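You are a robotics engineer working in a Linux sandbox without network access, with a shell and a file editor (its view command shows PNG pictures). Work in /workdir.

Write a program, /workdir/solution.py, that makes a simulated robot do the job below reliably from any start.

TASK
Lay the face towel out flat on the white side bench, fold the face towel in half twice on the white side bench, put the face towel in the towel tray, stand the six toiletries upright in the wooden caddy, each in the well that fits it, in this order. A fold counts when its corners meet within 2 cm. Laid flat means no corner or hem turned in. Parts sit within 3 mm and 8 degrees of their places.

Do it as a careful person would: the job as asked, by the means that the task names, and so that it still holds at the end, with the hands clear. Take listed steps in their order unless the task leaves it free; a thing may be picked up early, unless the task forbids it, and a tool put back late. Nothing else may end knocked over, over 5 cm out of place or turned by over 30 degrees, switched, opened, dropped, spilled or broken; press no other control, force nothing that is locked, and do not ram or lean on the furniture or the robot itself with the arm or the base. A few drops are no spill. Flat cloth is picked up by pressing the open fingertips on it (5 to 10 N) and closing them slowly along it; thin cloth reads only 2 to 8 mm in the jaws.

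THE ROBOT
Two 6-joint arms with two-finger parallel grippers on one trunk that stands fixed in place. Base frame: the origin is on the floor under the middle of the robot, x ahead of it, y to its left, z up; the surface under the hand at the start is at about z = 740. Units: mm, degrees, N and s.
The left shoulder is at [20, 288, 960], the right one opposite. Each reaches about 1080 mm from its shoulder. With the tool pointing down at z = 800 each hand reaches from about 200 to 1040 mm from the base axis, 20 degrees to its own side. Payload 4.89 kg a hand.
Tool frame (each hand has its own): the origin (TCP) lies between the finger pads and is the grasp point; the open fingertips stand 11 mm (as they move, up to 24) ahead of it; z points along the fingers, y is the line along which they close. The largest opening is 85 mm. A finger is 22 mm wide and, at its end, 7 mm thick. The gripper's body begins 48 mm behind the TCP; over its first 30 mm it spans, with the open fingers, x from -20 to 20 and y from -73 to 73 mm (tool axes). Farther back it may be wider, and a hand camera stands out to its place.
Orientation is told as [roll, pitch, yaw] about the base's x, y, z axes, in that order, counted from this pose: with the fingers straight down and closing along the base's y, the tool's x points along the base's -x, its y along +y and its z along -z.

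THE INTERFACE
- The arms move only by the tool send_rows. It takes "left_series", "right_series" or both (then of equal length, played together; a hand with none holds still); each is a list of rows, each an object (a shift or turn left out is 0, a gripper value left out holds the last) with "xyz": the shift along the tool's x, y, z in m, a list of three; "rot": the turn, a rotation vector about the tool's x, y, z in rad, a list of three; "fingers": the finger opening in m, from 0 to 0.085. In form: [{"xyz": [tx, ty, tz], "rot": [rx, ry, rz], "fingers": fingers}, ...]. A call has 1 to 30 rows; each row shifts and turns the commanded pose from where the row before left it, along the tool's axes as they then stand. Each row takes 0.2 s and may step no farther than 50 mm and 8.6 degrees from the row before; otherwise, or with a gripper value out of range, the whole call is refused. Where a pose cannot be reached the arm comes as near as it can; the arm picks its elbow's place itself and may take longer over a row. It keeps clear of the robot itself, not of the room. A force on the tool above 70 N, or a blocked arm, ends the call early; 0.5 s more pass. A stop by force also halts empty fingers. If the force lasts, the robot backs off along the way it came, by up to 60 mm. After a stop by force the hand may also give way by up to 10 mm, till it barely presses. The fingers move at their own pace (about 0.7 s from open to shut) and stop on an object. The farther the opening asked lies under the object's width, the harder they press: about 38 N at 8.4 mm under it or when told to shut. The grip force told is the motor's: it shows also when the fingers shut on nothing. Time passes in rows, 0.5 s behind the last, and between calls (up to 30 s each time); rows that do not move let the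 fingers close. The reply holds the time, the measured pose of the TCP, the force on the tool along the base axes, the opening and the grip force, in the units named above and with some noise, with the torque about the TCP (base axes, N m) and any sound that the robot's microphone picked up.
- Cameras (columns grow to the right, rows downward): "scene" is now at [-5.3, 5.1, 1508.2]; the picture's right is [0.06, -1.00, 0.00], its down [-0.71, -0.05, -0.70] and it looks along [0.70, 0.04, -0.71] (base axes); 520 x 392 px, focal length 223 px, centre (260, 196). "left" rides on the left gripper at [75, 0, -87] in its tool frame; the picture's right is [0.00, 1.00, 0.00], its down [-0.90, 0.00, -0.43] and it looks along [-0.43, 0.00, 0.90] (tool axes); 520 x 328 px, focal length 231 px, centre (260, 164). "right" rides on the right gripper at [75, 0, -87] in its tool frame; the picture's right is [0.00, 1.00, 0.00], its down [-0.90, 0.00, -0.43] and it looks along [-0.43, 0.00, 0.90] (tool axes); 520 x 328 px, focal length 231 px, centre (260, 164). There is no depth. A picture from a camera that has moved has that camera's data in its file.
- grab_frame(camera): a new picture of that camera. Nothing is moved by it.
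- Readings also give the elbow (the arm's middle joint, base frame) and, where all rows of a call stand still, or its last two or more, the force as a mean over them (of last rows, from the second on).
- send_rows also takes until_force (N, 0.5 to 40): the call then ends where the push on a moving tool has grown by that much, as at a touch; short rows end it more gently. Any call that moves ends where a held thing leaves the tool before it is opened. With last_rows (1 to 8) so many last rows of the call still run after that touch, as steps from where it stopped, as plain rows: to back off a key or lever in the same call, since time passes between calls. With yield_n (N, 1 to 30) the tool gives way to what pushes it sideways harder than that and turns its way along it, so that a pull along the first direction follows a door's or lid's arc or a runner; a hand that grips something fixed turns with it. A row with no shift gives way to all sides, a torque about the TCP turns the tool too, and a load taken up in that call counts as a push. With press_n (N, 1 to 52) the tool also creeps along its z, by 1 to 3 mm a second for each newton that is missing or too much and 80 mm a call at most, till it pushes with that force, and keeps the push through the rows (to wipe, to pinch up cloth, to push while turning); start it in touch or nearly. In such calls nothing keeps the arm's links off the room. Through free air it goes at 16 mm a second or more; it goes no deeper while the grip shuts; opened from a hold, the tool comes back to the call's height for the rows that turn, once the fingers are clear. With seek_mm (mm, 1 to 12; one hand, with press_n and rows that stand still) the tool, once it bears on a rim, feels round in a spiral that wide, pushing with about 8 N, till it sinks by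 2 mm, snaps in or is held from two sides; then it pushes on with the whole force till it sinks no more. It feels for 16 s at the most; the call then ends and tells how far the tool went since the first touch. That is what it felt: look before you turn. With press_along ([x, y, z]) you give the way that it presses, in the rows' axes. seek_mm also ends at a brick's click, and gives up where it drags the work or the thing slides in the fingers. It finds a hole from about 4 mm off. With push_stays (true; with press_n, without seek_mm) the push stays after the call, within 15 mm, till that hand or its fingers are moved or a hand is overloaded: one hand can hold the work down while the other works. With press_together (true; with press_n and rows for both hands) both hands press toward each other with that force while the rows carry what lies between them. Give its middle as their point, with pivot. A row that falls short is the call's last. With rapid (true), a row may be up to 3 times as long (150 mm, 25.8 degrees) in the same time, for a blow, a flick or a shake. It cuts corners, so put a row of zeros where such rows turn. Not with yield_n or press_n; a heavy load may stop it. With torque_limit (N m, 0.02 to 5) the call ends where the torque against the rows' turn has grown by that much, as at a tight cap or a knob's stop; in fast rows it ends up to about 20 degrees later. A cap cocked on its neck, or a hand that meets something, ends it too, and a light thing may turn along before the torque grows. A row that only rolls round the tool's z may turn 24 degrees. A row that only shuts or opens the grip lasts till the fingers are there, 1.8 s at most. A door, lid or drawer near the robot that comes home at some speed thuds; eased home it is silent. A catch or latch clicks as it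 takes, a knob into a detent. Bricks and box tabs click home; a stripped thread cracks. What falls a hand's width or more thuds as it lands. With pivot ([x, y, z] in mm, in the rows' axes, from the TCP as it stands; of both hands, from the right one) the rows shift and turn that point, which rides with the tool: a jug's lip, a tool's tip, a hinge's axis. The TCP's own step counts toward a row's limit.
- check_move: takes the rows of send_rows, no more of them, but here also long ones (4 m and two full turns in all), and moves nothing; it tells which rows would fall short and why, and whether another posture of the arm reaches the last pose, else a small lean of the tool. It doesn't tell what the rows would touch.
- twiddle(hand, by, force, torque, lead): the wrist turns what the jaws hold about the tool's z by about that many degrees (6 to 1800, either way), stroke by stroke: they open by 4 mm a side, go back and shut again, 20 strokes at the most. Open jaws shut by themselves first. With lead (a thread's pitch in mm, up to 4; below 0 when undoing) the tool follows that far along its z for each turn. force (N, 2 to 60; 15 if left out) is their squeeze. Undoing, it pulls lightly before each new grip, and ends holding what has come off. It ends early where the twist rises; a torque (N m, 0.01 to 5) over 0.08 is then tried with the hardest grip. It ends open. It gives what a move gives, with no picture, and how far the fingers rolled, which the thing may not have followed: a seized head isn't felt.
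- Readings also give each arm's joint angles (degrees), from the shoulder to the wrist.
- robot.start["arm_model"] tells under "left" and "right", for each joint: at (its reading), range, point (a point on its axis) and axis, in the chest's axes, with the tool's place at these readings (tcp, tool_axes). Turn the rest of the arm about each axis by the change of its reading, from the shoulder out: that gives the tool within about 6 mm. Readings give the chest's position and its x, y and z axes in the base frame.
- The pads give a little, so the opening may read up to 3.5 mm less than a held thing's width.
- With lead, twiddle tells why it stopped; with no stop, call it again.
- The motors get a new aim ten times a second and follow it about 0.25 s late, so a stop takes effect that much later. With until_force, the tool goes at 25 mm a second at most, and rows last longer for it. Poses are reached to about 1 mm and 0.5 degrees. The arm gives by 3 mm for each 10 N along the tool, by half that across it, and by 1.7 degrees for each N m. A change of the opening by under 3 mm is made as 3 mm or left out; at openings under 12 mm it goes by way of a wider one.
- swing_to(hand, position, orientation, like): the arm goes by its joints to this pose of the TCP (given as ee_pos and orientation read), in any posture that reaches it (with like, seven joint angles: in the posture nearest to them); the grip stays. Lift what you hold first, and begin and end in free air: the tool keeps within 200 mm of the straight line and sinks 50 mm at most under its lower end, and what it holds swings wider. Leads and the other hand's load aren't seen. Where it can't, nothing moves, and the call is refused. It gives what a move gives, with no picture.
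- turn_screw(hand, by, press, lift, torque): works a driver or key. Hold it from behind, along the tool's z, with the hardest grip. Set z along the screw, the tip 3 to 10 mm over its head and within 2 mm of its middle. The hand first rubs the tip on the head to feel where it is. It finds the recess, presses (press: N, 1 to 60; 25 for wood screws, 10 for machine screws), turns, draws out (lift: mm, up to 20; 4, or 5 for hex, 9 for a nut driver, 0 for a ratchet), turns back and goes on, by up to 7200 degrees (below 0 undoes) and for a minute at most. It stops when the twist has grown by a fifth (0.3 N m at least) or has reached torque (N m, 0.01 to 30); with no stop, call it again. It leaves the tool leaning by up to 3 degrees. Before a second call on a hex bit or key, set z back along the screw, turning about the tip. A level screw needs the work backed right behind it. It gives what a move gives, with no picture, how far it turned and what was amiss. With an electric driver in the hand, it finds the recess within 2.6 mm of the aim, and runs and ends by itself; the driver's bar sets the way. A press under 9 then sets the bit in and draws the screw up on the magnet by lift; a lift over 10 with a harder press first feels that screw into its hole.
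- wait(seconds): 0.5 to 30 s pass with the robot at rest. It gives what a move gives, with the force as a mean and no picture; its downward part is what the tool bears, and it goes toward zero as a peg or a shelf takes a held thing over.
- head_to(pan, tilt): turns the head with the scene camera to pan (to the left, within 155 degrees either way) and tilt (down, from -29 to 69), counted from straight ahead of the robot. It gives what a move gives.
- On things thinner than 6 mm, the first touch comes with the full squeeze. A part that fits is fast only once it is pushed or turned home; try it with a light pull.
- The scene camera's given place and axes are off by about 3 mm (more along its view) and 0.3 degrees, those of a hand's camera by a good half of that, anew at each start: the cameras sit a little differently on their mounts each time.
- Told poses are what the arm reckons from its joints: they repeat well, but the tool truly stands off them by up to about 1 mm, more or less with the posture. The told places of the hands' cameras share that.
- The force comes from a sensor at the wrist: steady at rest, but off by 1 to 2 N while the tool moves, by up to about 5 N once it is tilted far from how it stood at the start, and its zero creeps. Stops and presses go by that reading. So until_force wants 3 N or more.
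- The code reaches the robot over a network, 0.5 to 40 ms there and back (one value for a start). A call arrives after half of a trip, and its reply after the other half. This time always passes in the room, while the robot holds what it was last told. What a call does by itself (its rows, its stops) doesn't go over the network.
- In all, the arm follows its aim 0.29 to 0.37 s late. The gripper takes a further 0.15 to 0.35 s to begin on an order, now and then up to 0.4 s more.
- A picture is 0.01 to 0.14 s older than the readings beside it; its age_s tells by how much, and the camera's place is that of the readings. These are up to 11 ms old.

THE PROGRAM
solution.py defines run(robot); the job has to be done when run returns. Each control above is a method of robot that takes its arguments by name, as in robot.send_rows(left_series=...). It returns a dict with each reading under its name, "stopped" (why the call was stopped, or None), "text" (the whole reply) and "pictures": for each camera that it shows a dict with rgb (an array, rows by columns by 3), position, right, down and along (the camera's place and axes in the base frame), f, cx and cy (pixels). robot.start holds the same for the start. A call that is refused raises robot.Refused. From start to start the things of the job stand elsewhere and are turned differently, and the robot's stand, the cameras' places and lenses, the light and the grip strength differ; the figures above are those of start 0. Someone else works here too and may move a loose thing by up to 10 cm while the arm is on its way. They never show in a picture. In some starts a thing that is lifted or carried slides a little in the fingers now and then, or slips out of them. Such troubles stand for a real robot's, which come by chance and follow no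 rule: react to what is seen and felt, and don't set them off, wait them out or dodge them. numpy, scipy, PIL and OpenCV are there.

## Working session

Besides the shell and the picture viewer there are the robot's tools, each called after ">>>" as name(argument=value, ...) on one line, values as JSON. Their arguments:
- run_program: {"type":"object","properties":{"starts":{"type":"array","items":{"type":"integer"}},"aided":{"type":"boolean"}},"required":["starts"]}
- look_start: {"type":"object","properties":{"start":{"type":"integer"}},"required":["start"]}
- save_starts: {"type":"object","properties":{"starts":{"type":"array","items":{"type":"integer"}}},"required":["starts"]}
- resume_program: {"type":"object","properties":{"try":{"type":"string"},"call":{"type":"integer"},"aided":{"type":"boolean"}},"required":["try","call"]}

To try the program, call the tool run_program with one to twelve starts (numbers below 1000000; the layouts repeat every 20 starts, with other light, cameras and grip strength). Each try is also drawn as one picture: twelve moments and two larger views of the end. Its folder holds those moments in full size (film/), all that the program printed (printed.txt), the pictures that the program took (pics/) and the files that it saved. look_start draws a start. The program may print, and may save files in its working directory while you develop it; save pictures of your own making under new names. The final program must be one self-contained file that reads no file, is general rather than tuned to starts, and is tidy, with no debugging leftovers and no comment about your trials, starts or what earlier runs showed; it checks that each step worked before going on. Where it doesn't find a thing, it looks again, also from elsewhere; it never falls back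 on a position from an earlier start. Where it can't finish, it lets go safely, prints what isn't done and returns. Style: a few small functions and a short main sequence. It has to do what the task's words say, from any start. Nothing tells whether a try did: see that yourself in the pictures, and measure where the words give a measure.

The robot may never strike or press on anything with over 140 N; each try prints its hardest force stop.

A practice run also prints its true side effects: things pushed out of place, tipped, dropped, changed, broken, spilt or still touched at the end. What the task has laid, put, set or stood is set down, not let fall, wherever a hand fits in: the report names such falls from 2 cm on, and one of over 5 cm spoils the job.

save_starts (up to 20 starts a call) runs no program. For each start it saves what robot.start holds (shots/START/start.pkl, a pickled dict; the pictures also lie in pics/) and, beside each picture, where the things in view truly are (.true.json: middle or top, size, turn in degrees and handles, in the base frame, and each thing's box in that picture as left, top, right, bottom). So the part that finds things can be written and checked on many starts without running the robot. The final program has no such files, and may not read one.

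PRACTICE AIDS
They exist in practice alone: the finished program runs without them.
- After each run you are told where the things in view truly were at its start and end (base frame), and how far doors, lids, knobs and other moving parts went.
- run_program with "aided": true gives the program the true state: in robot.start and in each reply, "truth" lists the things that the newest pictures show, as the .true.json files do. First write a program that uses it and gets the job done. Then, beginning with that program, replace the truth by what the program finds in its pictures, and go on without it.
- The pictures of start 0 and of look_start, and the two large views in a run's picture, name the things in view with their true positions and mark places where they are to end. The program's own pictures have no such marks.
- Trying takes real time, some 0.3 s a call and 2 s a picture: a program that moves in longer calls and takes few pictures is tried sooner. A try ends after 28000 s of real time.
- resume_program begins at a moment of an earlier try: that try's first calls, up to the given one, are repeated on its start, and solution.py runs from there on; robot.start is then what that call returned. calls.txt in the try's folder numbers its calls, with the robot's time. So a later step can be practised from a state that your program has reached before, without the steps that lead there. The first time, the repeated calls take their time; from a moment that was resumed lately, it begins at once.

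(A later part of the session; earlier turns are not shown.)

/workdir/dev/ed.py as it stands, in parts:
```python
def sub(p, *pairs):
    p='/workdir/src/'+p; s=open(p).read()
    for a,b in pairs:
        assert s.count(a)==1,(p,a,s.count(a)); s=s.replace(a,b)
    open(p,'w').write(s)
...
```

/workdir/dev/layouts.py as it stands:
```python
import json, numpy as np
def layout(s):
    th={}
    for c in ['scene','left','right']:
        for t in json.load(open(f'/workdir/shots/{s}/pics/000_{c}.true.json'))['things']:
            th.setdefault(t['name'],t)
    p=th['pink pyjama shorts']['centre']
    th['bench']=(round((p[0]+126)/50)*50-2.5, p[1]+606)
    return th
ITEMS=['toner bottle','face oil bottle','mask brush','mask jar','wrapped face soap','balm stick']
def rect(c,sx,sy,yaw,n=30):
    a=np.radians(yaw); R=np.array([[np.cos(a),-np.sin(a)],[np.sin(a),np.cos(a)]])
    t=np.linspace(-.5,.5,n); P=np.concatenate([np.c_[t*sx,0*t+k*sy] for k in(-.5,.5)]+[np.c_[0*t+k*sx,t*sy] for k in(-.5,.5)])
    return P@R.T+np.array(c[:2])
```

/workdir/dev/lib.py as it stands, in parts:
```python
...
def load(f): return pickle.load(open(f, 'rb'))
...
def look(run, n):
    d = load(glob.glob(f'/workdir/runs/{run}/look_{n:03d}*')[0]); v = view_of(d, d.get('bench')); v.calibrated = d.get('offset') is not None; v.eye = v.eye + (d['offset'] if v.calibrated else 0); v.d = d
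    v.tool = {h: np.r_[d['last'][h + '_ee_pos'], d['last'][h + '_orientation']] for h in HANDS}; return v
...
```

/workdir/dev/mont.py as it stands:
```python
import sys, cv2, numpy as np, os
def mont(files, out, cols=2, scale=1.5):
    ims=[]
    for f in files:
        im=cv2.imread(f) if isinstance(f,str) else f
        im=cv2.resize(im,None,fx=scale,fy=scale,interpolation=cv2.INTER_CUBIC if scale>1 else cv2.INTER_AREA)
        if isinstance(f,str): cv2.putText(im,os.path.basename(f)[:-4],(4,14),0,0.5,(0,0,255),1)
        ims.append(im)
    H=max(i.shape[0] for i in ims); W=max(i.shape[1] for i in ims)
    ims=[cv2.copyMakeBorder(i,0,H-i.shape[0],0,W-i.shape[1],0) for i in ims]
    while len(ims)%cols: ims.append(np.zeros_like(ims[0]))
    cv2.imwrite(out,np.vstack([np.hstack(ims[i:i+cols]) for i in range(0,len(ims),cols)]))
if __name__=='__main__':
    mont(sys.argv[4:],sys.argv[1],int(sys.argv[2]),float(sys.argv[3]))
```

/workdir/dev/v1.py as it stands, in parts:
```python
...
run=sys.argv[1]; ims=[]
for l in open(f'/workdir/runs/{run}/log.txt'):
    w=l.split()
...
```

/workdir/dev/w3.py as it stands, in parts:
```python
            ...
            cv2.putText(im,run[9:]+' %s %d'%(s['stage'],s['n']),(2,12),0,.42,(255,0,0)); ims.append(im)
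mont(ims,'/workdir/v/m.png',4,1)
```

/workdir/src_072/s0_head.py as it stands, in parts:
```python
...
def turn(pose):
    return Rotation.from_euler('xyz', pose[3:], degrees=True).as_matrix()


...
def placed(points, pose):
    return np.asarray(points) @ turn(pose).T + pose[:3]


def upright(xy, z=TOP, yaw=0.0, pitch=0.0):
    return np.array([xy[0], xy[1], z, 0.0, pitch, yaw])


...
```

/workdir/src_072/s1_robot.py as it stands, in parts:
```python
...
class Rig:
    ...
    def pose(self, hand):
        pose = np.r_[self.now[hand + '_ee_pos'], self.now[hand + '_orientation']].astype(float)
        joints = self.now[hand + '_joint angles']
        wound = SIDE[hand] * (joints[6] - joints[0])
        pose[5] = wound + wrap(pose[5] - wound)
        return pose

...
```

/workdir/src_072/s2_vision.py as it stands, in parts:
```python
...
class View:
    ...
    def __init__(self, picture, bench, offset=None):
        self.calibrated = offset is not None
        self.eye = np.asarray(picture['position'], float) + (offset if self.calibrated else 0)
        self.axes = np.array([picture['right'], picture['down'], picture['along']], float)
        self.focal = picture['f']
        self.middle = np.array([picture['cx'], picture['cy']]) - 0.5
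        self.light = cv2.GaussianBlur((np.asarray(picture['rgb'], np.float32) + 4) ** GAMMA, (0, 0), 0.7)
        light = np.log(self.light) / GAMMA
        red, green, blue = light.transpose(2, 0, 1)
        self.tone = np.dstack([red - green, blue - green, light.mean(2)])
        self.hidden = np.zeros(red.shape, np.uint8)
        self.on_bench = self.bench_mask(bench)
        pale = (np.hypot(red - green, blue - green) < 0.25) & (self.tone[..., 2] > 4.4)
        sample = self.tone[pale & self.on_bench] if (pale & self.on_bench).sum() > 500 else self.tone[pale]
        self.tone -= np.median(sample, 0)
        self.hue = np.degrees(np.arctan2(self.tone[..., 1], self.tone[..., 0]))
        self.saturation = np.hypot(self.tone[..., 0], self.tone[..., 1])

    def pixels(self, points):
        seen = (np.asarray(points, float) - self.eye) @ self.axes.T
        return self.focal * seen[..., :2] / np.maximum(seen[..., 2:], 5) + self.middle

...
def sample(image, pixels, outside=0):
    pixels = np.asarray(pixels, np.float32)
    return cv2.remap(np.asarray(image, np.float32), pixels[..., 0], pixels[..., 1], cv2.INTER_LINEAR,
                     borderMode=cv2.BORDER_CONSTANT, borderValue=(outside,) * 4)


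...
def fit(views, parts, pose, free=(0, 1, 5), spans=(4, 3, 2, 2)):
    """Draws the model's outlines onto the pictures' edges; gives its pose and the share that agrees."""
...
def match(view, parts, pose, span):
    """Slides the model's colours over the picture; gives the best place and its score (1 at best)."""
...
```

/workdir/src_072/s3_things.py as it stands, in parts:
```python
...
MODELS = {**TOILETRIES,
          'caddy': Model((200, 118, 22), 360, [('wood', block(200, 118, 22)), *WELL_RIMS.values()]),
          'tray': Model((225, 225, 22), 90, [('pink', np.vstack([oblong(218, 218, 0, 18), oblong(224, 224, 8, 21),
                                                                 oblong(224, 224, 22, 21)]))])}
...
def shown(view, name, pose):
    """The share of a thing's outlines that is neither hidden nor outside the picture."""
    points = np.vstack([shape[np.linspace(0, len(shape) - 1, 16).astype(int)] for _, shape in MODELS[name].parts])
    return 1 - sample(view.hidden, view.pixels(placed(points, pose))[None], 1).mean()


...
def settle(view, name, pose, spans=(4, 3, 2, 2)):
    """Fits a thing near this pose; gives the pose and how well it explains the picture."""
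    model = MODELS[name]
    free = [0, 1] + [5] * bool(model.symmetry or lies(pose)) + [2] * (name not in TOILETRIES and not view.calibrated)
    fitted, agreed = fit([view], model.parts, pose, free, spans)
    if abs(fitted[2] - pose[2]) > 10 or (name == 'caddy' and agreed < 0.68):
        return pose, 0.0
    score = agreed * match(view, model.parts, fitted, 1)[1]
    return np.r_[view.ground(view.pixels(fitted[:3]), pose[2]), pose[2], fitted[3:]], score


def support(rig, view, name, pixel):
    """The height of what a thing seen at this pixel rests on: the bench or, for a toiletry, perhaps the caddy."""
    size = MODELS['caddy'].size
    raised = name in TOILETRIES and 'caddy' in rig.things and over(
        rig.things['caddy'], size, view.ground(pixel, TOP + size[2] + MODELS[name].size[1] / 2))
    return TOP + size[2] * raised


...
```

```bash
cd /workdir/dev; cat > w8.py <<'EOF'
from lib import *
run='072_start305'; ims=[]
for l in open(f'/workdir/runs/{run}/log.txt'):
    w=l.split(); t=int(w[0].split('/')[0])
    if w[1]=='look' and 388<t<530 and w[3]=='right':
        v=look(run,int(w[2])); T=v.d['truth']; T=T.get('things',T) if isinstance(T,dict) else T
        s=[x for x in T if 'soap' in x['name']]
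        if not s: continue
        s=s[0]; print(t,w[2],{k:s[k] for k in s if k not in('name','box')})
        c=v.pixels(s['centre']); d=np.linalg.norm(v.eye-s['centre']); h=int(45*231/d); k=130/h
        M=np.array([[k,0,-k*(c[0]-h)],[0,k,-k*(c[1]-h)]]); im=cv2.warpAffine(v.rgb[...,::-1],M,(260,260),flags=cv2.INTER_CUBIC)
        cv2.putText(im,str(t),(2,12),0,.42,(255,0,0)); ims.append(im)
mont(ims,'/workdir/v/m.png',6,1)
EOF
python3 w8.py | cut -c1-250
```

```text
389 63 {'centre': [604.0, -323.0, 759.0], 'size': [50.0, 22.0, 38.0], 'yaw': 164.0, 'tilt': 0, 'foot_top_z': [740.0, 778.0]}
395 64 {'centre': [605.0, -323.0, 759.0], 'size': [50.0, 22.0, 38.0], 'yaw': 164.0, 'tilt': 0, 'foot_top_z': [740.0, 778.0]}
402 65 {'centre': [623.0, -335.0, 751.0], 'size': [50.0, 22.0, 38.0], 'yaw': 172.0, 'tilt': 90, 'foot_top_z': [740.0, 762.0]}
408 66 {'centre': [623.0, -335.0, 751.0], 'size': [50.0, 22.0, 38.0], 'yaw': 172.0, 'tilt': 90, 'foot_top_z': [740.0, 762.0]}
415 67 {'centre': [623.0, -335.0, 751.0], 'size': [50.0, 22.0, 38.0], 'yaw': 172.0, 'tilt': 90, 'foot_top_z': [740.0, 762.0]}
423 68 {'centre': [623.0, -335.0, 751.0], 'size': [50.0, 22.0, 38.0], 'yaw': 172.0, 'tilt': 90, 'foot_top_z': [740.0, 762.0]}
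431 69 {'centre': [623.0, -335.0, 751.0], 'size': [50.0, 22.0, 38.0], 'yaw': 172.0, 'tilt': 90, 'foot_top_z': [740.0, 762.0]}
437 70 {'centre': [623.0, -335.0, 751.0], 'size': [50.0, 22.0, 38.0], 'yaw': 172.0, 'tilt': 90, 'foot_top_z': [740.0, 762.0]}
442 71 {'centre': [623.0, -335.0, 751.0], 'size': [50.0, 22.0, 38.0], 'yaw': 172.0, 'tilt': 90, 'foot_top_z': [740.0, 762.0]}
450 72 {'centre': [621.0, -334.0, 751.0], 'size': [50.0, 22.0, 38.0], 'yaw': 172.0, 'tilt': 90, 'foot_top_z': [740.0, 762.0]}
465 73 {'centre': [704.0, 43.0, 751.0], 'size': [50.0, 22.0, 38.0], 'yaw': -180.0, 'tilt': 90, 'foot_top_z': [740.0, 762.0]}
474 74 {'centre': [704.0, 43.0, 751.0], 'size': [50.0, 22.0, 38.0], 'yaw': -180.0, 'tilt': 90, 'foot_top_z': [740.0, 762.0]}
481 75 {'centre': [703.0, 43.0, 751.0], 'size': [50.0, 22.0, 38.0], 'yaw': -180.0, 'tilt': 90, 'foot_top_z': [740.0, 762.0]}
500 76 {'centre': [704.0, 59.0, 759.0], 'size': [50.0, 22.0, 38.0], 'yaw': 0.0, 'tilt': 0, 'foot_top_z': [740.0, 778.0]}
507 77 {'centre': [704.0, 59.0, 759.0], 'size': [50.0, 22.0, 38.0], 'yaw': 0.0, 'tilt': 0, 'foot_top_z': [740.0, 778.0]}
514 78 {'centre': [704.0, 59.0, 759.0], 'size': [50.0, 22.0, 38.0], 'yaw': 0.0, 'tilt': 0, 'foot_top_z': [740.0, 778.0]}
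522 79 {'centre': [883.0, -191.0, 795.0], 'size': [50.0, 22.0, 38.0], 'yaw': 47.0, 'tilt': 1, 'foot_top_z': [775.0, 814.0]}
529 80 {'centre': [885.0, -192.0, 768.0], 'size': [50.0, 22.0, 38.0], 'yaw': 47.0, 'tilt': 0, 'foot_top_z': [749.0, 787.0]}
```

View /workdir/v/m.png

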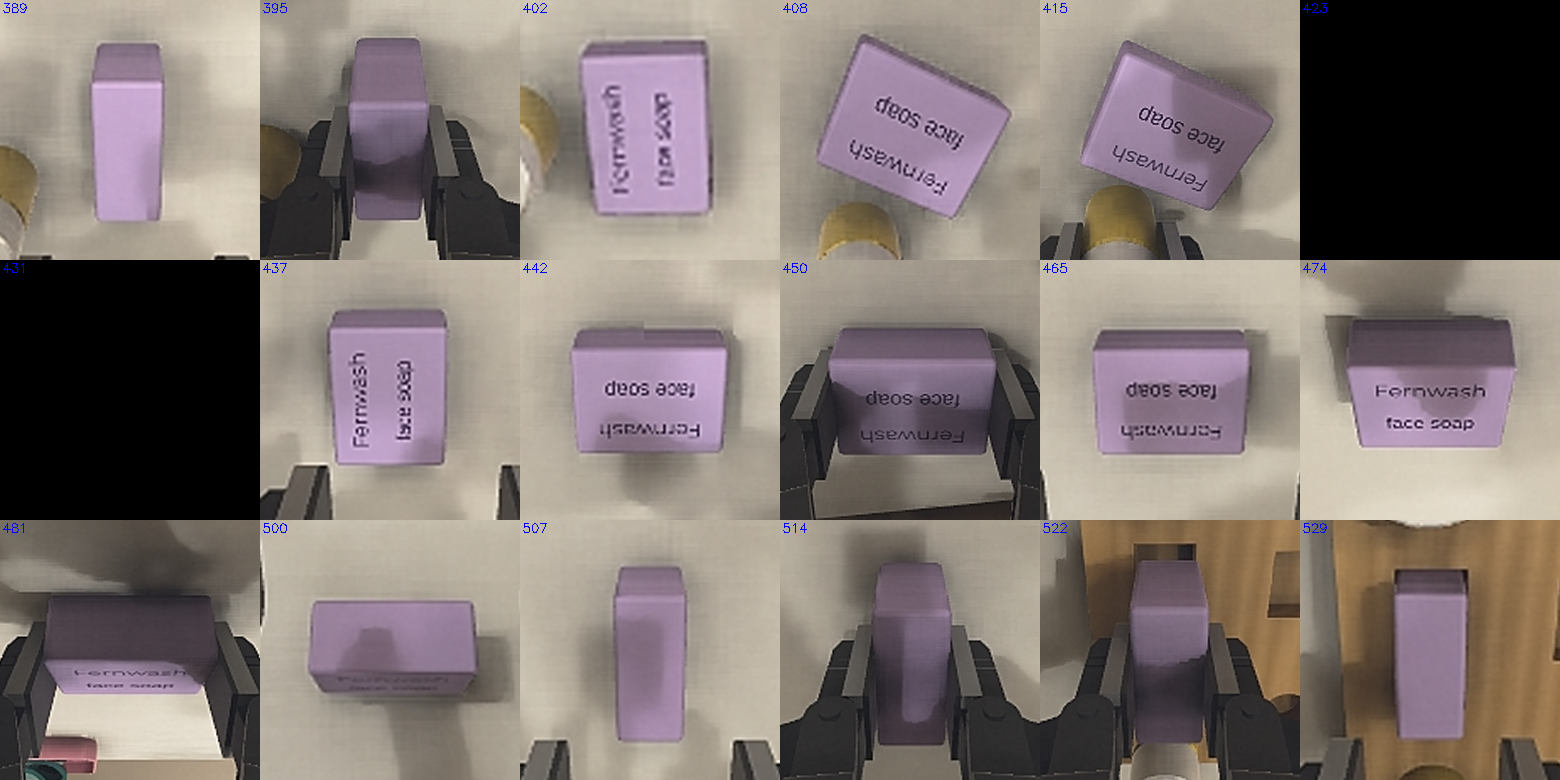

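```bash
cd /workdir/dev; cat > w9.py <<'EOF'
from lib import *
ims=[]
for r in sorted(glob.glob('/workdir/runs/072*')+glob.glob('/workdir/runs/066*')):
    run=r.split('/')[-1]; best={}
    for f in sorted(glob.glob(r+'/look_*')):
        if 'scene' in f: continue
        d=load(f); T=d['truth']
        if not T: continue
        T=T.get('things',T) if isinstance(T,dict) else T
        s=[x for x in T if 'soap' in x['name']]
        if not s or s[0].get('tilt',0)>3: continue
        s=s[0]; eye=np.array(d['pic']['position']); rel=(eye-s['centre'])@turn(upright((0,0),yaw=s['yaw'])); dist=np.linalg.norm(rel)
        ax=np.array([d['pic']['right'],d['pic']['down'],d['pic']['along']]); q=ax@(s['centre']-eye)
        if q[2]<20 or abs(q[0]/q[2])>0.9 or abs(q[1]/q[2])>0.55: continue
        sc=abs(rel[1])/dist**3; k=int(rel[1]>0)
        if sc>best.get(k,(0,))[0]: best[k]=(sc,f,s)
    for k in (0,1):
        if k not in best: ims.append(np.zeros((114,150,3),np.uint8)); continue
        _,f,s=best[k]; v=look(run,int(f.split('_')[-2])); sg=2*k-1
        g=np.array([[(-sg*x,sg*11,z) for x in np.linspace(-25,25,150)] for z in np.linspace(19,-19,114)])
        px=v.pixels(placed(g,upright(s['centre'],s['centre'][2],s['yaw']))).astype(np.float32)
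        im=cv2.remap(np.ascontiguousarray(v.rgb[...,::-1]),px[...,0],px[...,1],cv2.INTER_CUBIC); cv2.putText(im,run[-3:]+' %d'%k,(2,12),0,.42,(255,0,0)); ims.append(im)
mont(ims,'/workdir/v/m.png',10,1)
EOF
python3 w9.py
```

```text
(no output)
```

View /workdir/v/m.png

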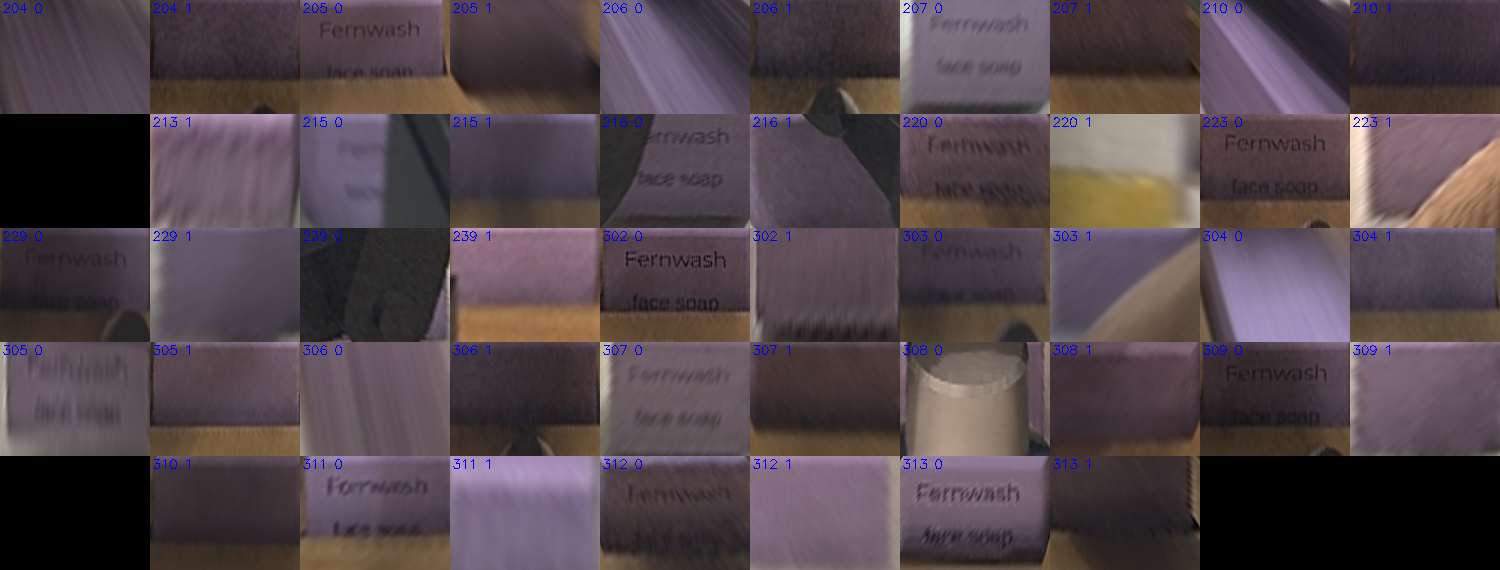

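```bash
cd /workdir/dev; cat > e74.py <<'EOF'
from ed import *
sub('s3_things.py', ('''def support(rig, view, name, pixel):''', '''def by_print(view, pose):
    """The pose of the soap as it lies flat, turned end for end if its print, which sits high, shows that."""
    face = np.stack(np.meshgrid(np.arange(-20, 20, 0.5), [11], np.arange(3, 35.1, 0.5)), -1)[0]
    shade = sample(view.tone[..., 2], view.pixels(placed(face, pose)))
    ink = (cv2.morphologyEx(shade, cv2.MORPH_BLACKHAT, np.ones((11, 11))) > 0.12) * (shade > -1.5)
    if ink.mean() > 0.05 and face[ink][:, 2].mean() < 18:
        return np.r_[placed([0, 0, 38], pose), pose[3:5], pose[5] + 180]
    return pose


def support(rig, view, name, pixel):'''),
('''    score = agreed * match(view, model.parts, fitted, 1)[1]
    return np.r_''', '''    score = agreed * match(view, model.parts, fitted, 1)[1]
    if name == 'face soap' and pose[3] and shown(view, name, fitted) > 0.97:
        fitted = by_print(view, fitted)
    return np.r_'''))
EOF
python3 e74.py; cat > w10.py <<'EOF'
from lib import *
for n in range(65,76):
    v=look('072_start305',n); T=v.d['truth']; T=T.get('things',T) if isinstance(T,dict) else T
    s=[x for x in T if 'soap' in x['name']][0]
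    for flip in (0,180):
        p=np.array([0,0,0,90,0,s['yaw']+flip]); p[:3]=s['centre']-placed([0,0,19],p)
        p,ag=fit([v],MODELS['face soap'].parts,p)
        face = np.stack(np.meshgrid(np.arange(-20, 20, 0.5), [11], np.arange(3, 35.1, 0.5)), -1)[0]
        shade = sample(v.tone[..., 2], v.pixels(placed(face, p)))
        ink = (cv2.morphologyEx(shade, cv2.MORPH_BLACKHAT, np.ones((11, 11))) > 0.12) * (shade > -1.5)
        print(n,flip,'shown %.2f agreed %.2f ink %.2f z %.1f'%(shown(v,'face soap',p),ag,ink.mean(),face[ink][:,2].mean() if ink.any() else 0),'shade %.2f'%np.median(shade), settle(v,'face soap',p)[0])
EOF
python3 w10.py
```

```text
65 0 shown 1.00 agreed 0.63 ink 0.11 z 17.4 shade 0.00 [ 625.2 -316.1  751.    90.     0.   351.8]
65 180 shown 1.00 agreed 0.63 ink 0.11 z 20.6 shade 0.00 [ 625.3 -316.3  751.    90.     0.   351.6]
66 0 shown 1.00 agreed 0.73 ink 0.10 z 18.3 shade -0.10 [ 619.7 -353.6  751.    90.     0.   172. ]
66 180 shown 1.00 agreed 0.78 ink 0.10 z 19.8 shade -0.10 [ 625.1 -316.   751.    90.     0.   352. ]
67 0 shown 1.00 agreed 0.73 ink 0.11 z 16.7 shade -0.22 [ 625.4 -316.2  751.    90.     0.   351.8]
67 180 shown 1.00 agreed 0.74 ink 0.11 z 21.3 shade -0.21 [ 625.4 -316.2  751.    90.     0.   351.7]
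68 0 shown 0.00 agreed 0.00 ink 0.00 z 0.0 shade 0.00 [ 632.5 -345.8  751.    90.     0.   172. ]
68 180 shown 0.00 agreed 0.00 ink 0.00 z 0.0 shade 0.00 [ 632.7 -312.3  751.    90.     0.   352. ]
69 0 shown 0.00 agreed 0.00 ink 0.00 z 0.0 shade 0.00 [ 620.3 -353.9  751.    90.     0.   172. ]
69 180 shown 0.00 agreed 0.00 ink 0.00 z 0.0 shade 0.00 [ 625.6 -316.2  751.    90.     0.   352. ]
70 0 shown 0.93 agreed 0.82 ink 0.09 z 16.9 shade -0.10 [ 619.2 -353.7  751.    90.     0.   171.6]
70 180 shown 0.93 agreed 0.83 ink 0.09 z 21.0 shade -0.10 [ 624.7 -316.1  751.    90.     0.   351.7]
71 0 shown 1.00 agreed 0.79 ink 0.09 z 18.6 shade -0.10 [ 619.8 -353.7  751.    90.     0.   171.8]
71 180 shown 1.00 agreed 0.81 ink 0.09 z 19.4 shade -0.10 [ 625.2 -316.1  751.    90.     0.   351.8]
72 0 shown 0.49 agreed 1.00 ink 0.12 z 16.9 shade -0.53 [ 618.9 -353.1  751.    90.     0.   171.6]
72 180 shown 0.49 agreed 1.00 ink 0.12 z 20.8 shade -0.53 [ 624.4 -315.5  751.    90.     0.   351.6]
73 0 shown 1.00 agreed 0.92 ink 0.08 z 18.6 shade -0.32 [ 704.3   23.4  751.    90.     0.  -179.8]
73 180 shown 1.00 agreed 0.92 ink 0.08 z 19.4 shade -0.32 [704.1  61.4 751.   90.    0.    0.2]
74 0 shown 1.00 agreed 0.85 ink 0.09 z 17.1 shade -0.16 [704.   60.8 751.   90.    0.    0.1]
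74 180 shown 1.00 agreed 0.85 ink 0.09 z 20.9 shade -0.16 [703.9  60.8 751.   90.    0.    0.2]
75 0 shown 0.71 agreed 0.76 ink 0.09 z 17.9 shade -0.13 [ 702.9   21.5  751.    90.     0.  -182.6]
75 180 shown 0.69 agreed 0.76 ink 0.09 z 20.0 shade -0.13 [704.6  59.4 751.   90.    0.   -2.6]
```

```bash
cd /workdir/dev; sed -i "s/^        print(n,flip.*/        if ink.any() and flip: z=face[ink][:,2]; print(n,'%.2f'%shown(v,'face soap',p),np.percentile(z,[10,90]).mean(),'%.2f'%-np.sin((z-19)*2*np.pi\/14.7).mean(),''.join('%d'%min(9,x*20) for x in ink.mean(0)))/" w10.py; python3 w10.py
```

```text
65 1.00 21.0 0.73 00000000000000000059999986000000000000000000000148999931000000000
66 1.00 21.0 0.70 00000000000000000169889899000000000000000000000355676841100000000
67 1.00 21.0 0.65 00000000000000000098688697000000000000000000001877998932200000000
70 0.93 21.150000000000006 0.72 00000000000000000029878883100000000000000000000247896772200000000
71 1.00 20.75 0.68 00000000000000000079798589000000000000000000000244478710000000000
72 0.49 20.9 0.49 00000000000000111187797786100000000001110000001677987902200000011
73 1.00 20.950000000000003 0.69 00000000000000000086788776000000000000000000000244457810000000000
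74 1.00 21.0 0.71 00000000000000000089654478200000000000000000000047876981000000000
75 0.69 20.5 0.48 00000000000000002369999731000000000000000000024456763320000000001
```

```bash
cd /workdir/dev; cat > e75.py <<'EOF'
from ed import *
sub('s3_things.py', ("    if ink.mean() > 0.05 and face[ink][:, 2].mean() < 18:", "    if ink.mean() > 0.05 and np.percentile(face[ink][:, 2], [10, 90]).mean() < 18:"),
 ("shown(view, name, fitted) > 0.97:\n        fitted", "shown(view, name, fitted) > 0.9:\n        fitted"))
EOF
python3 e75.py; cd ..; dev/build.sh
```

```text
1612 solution.py
```

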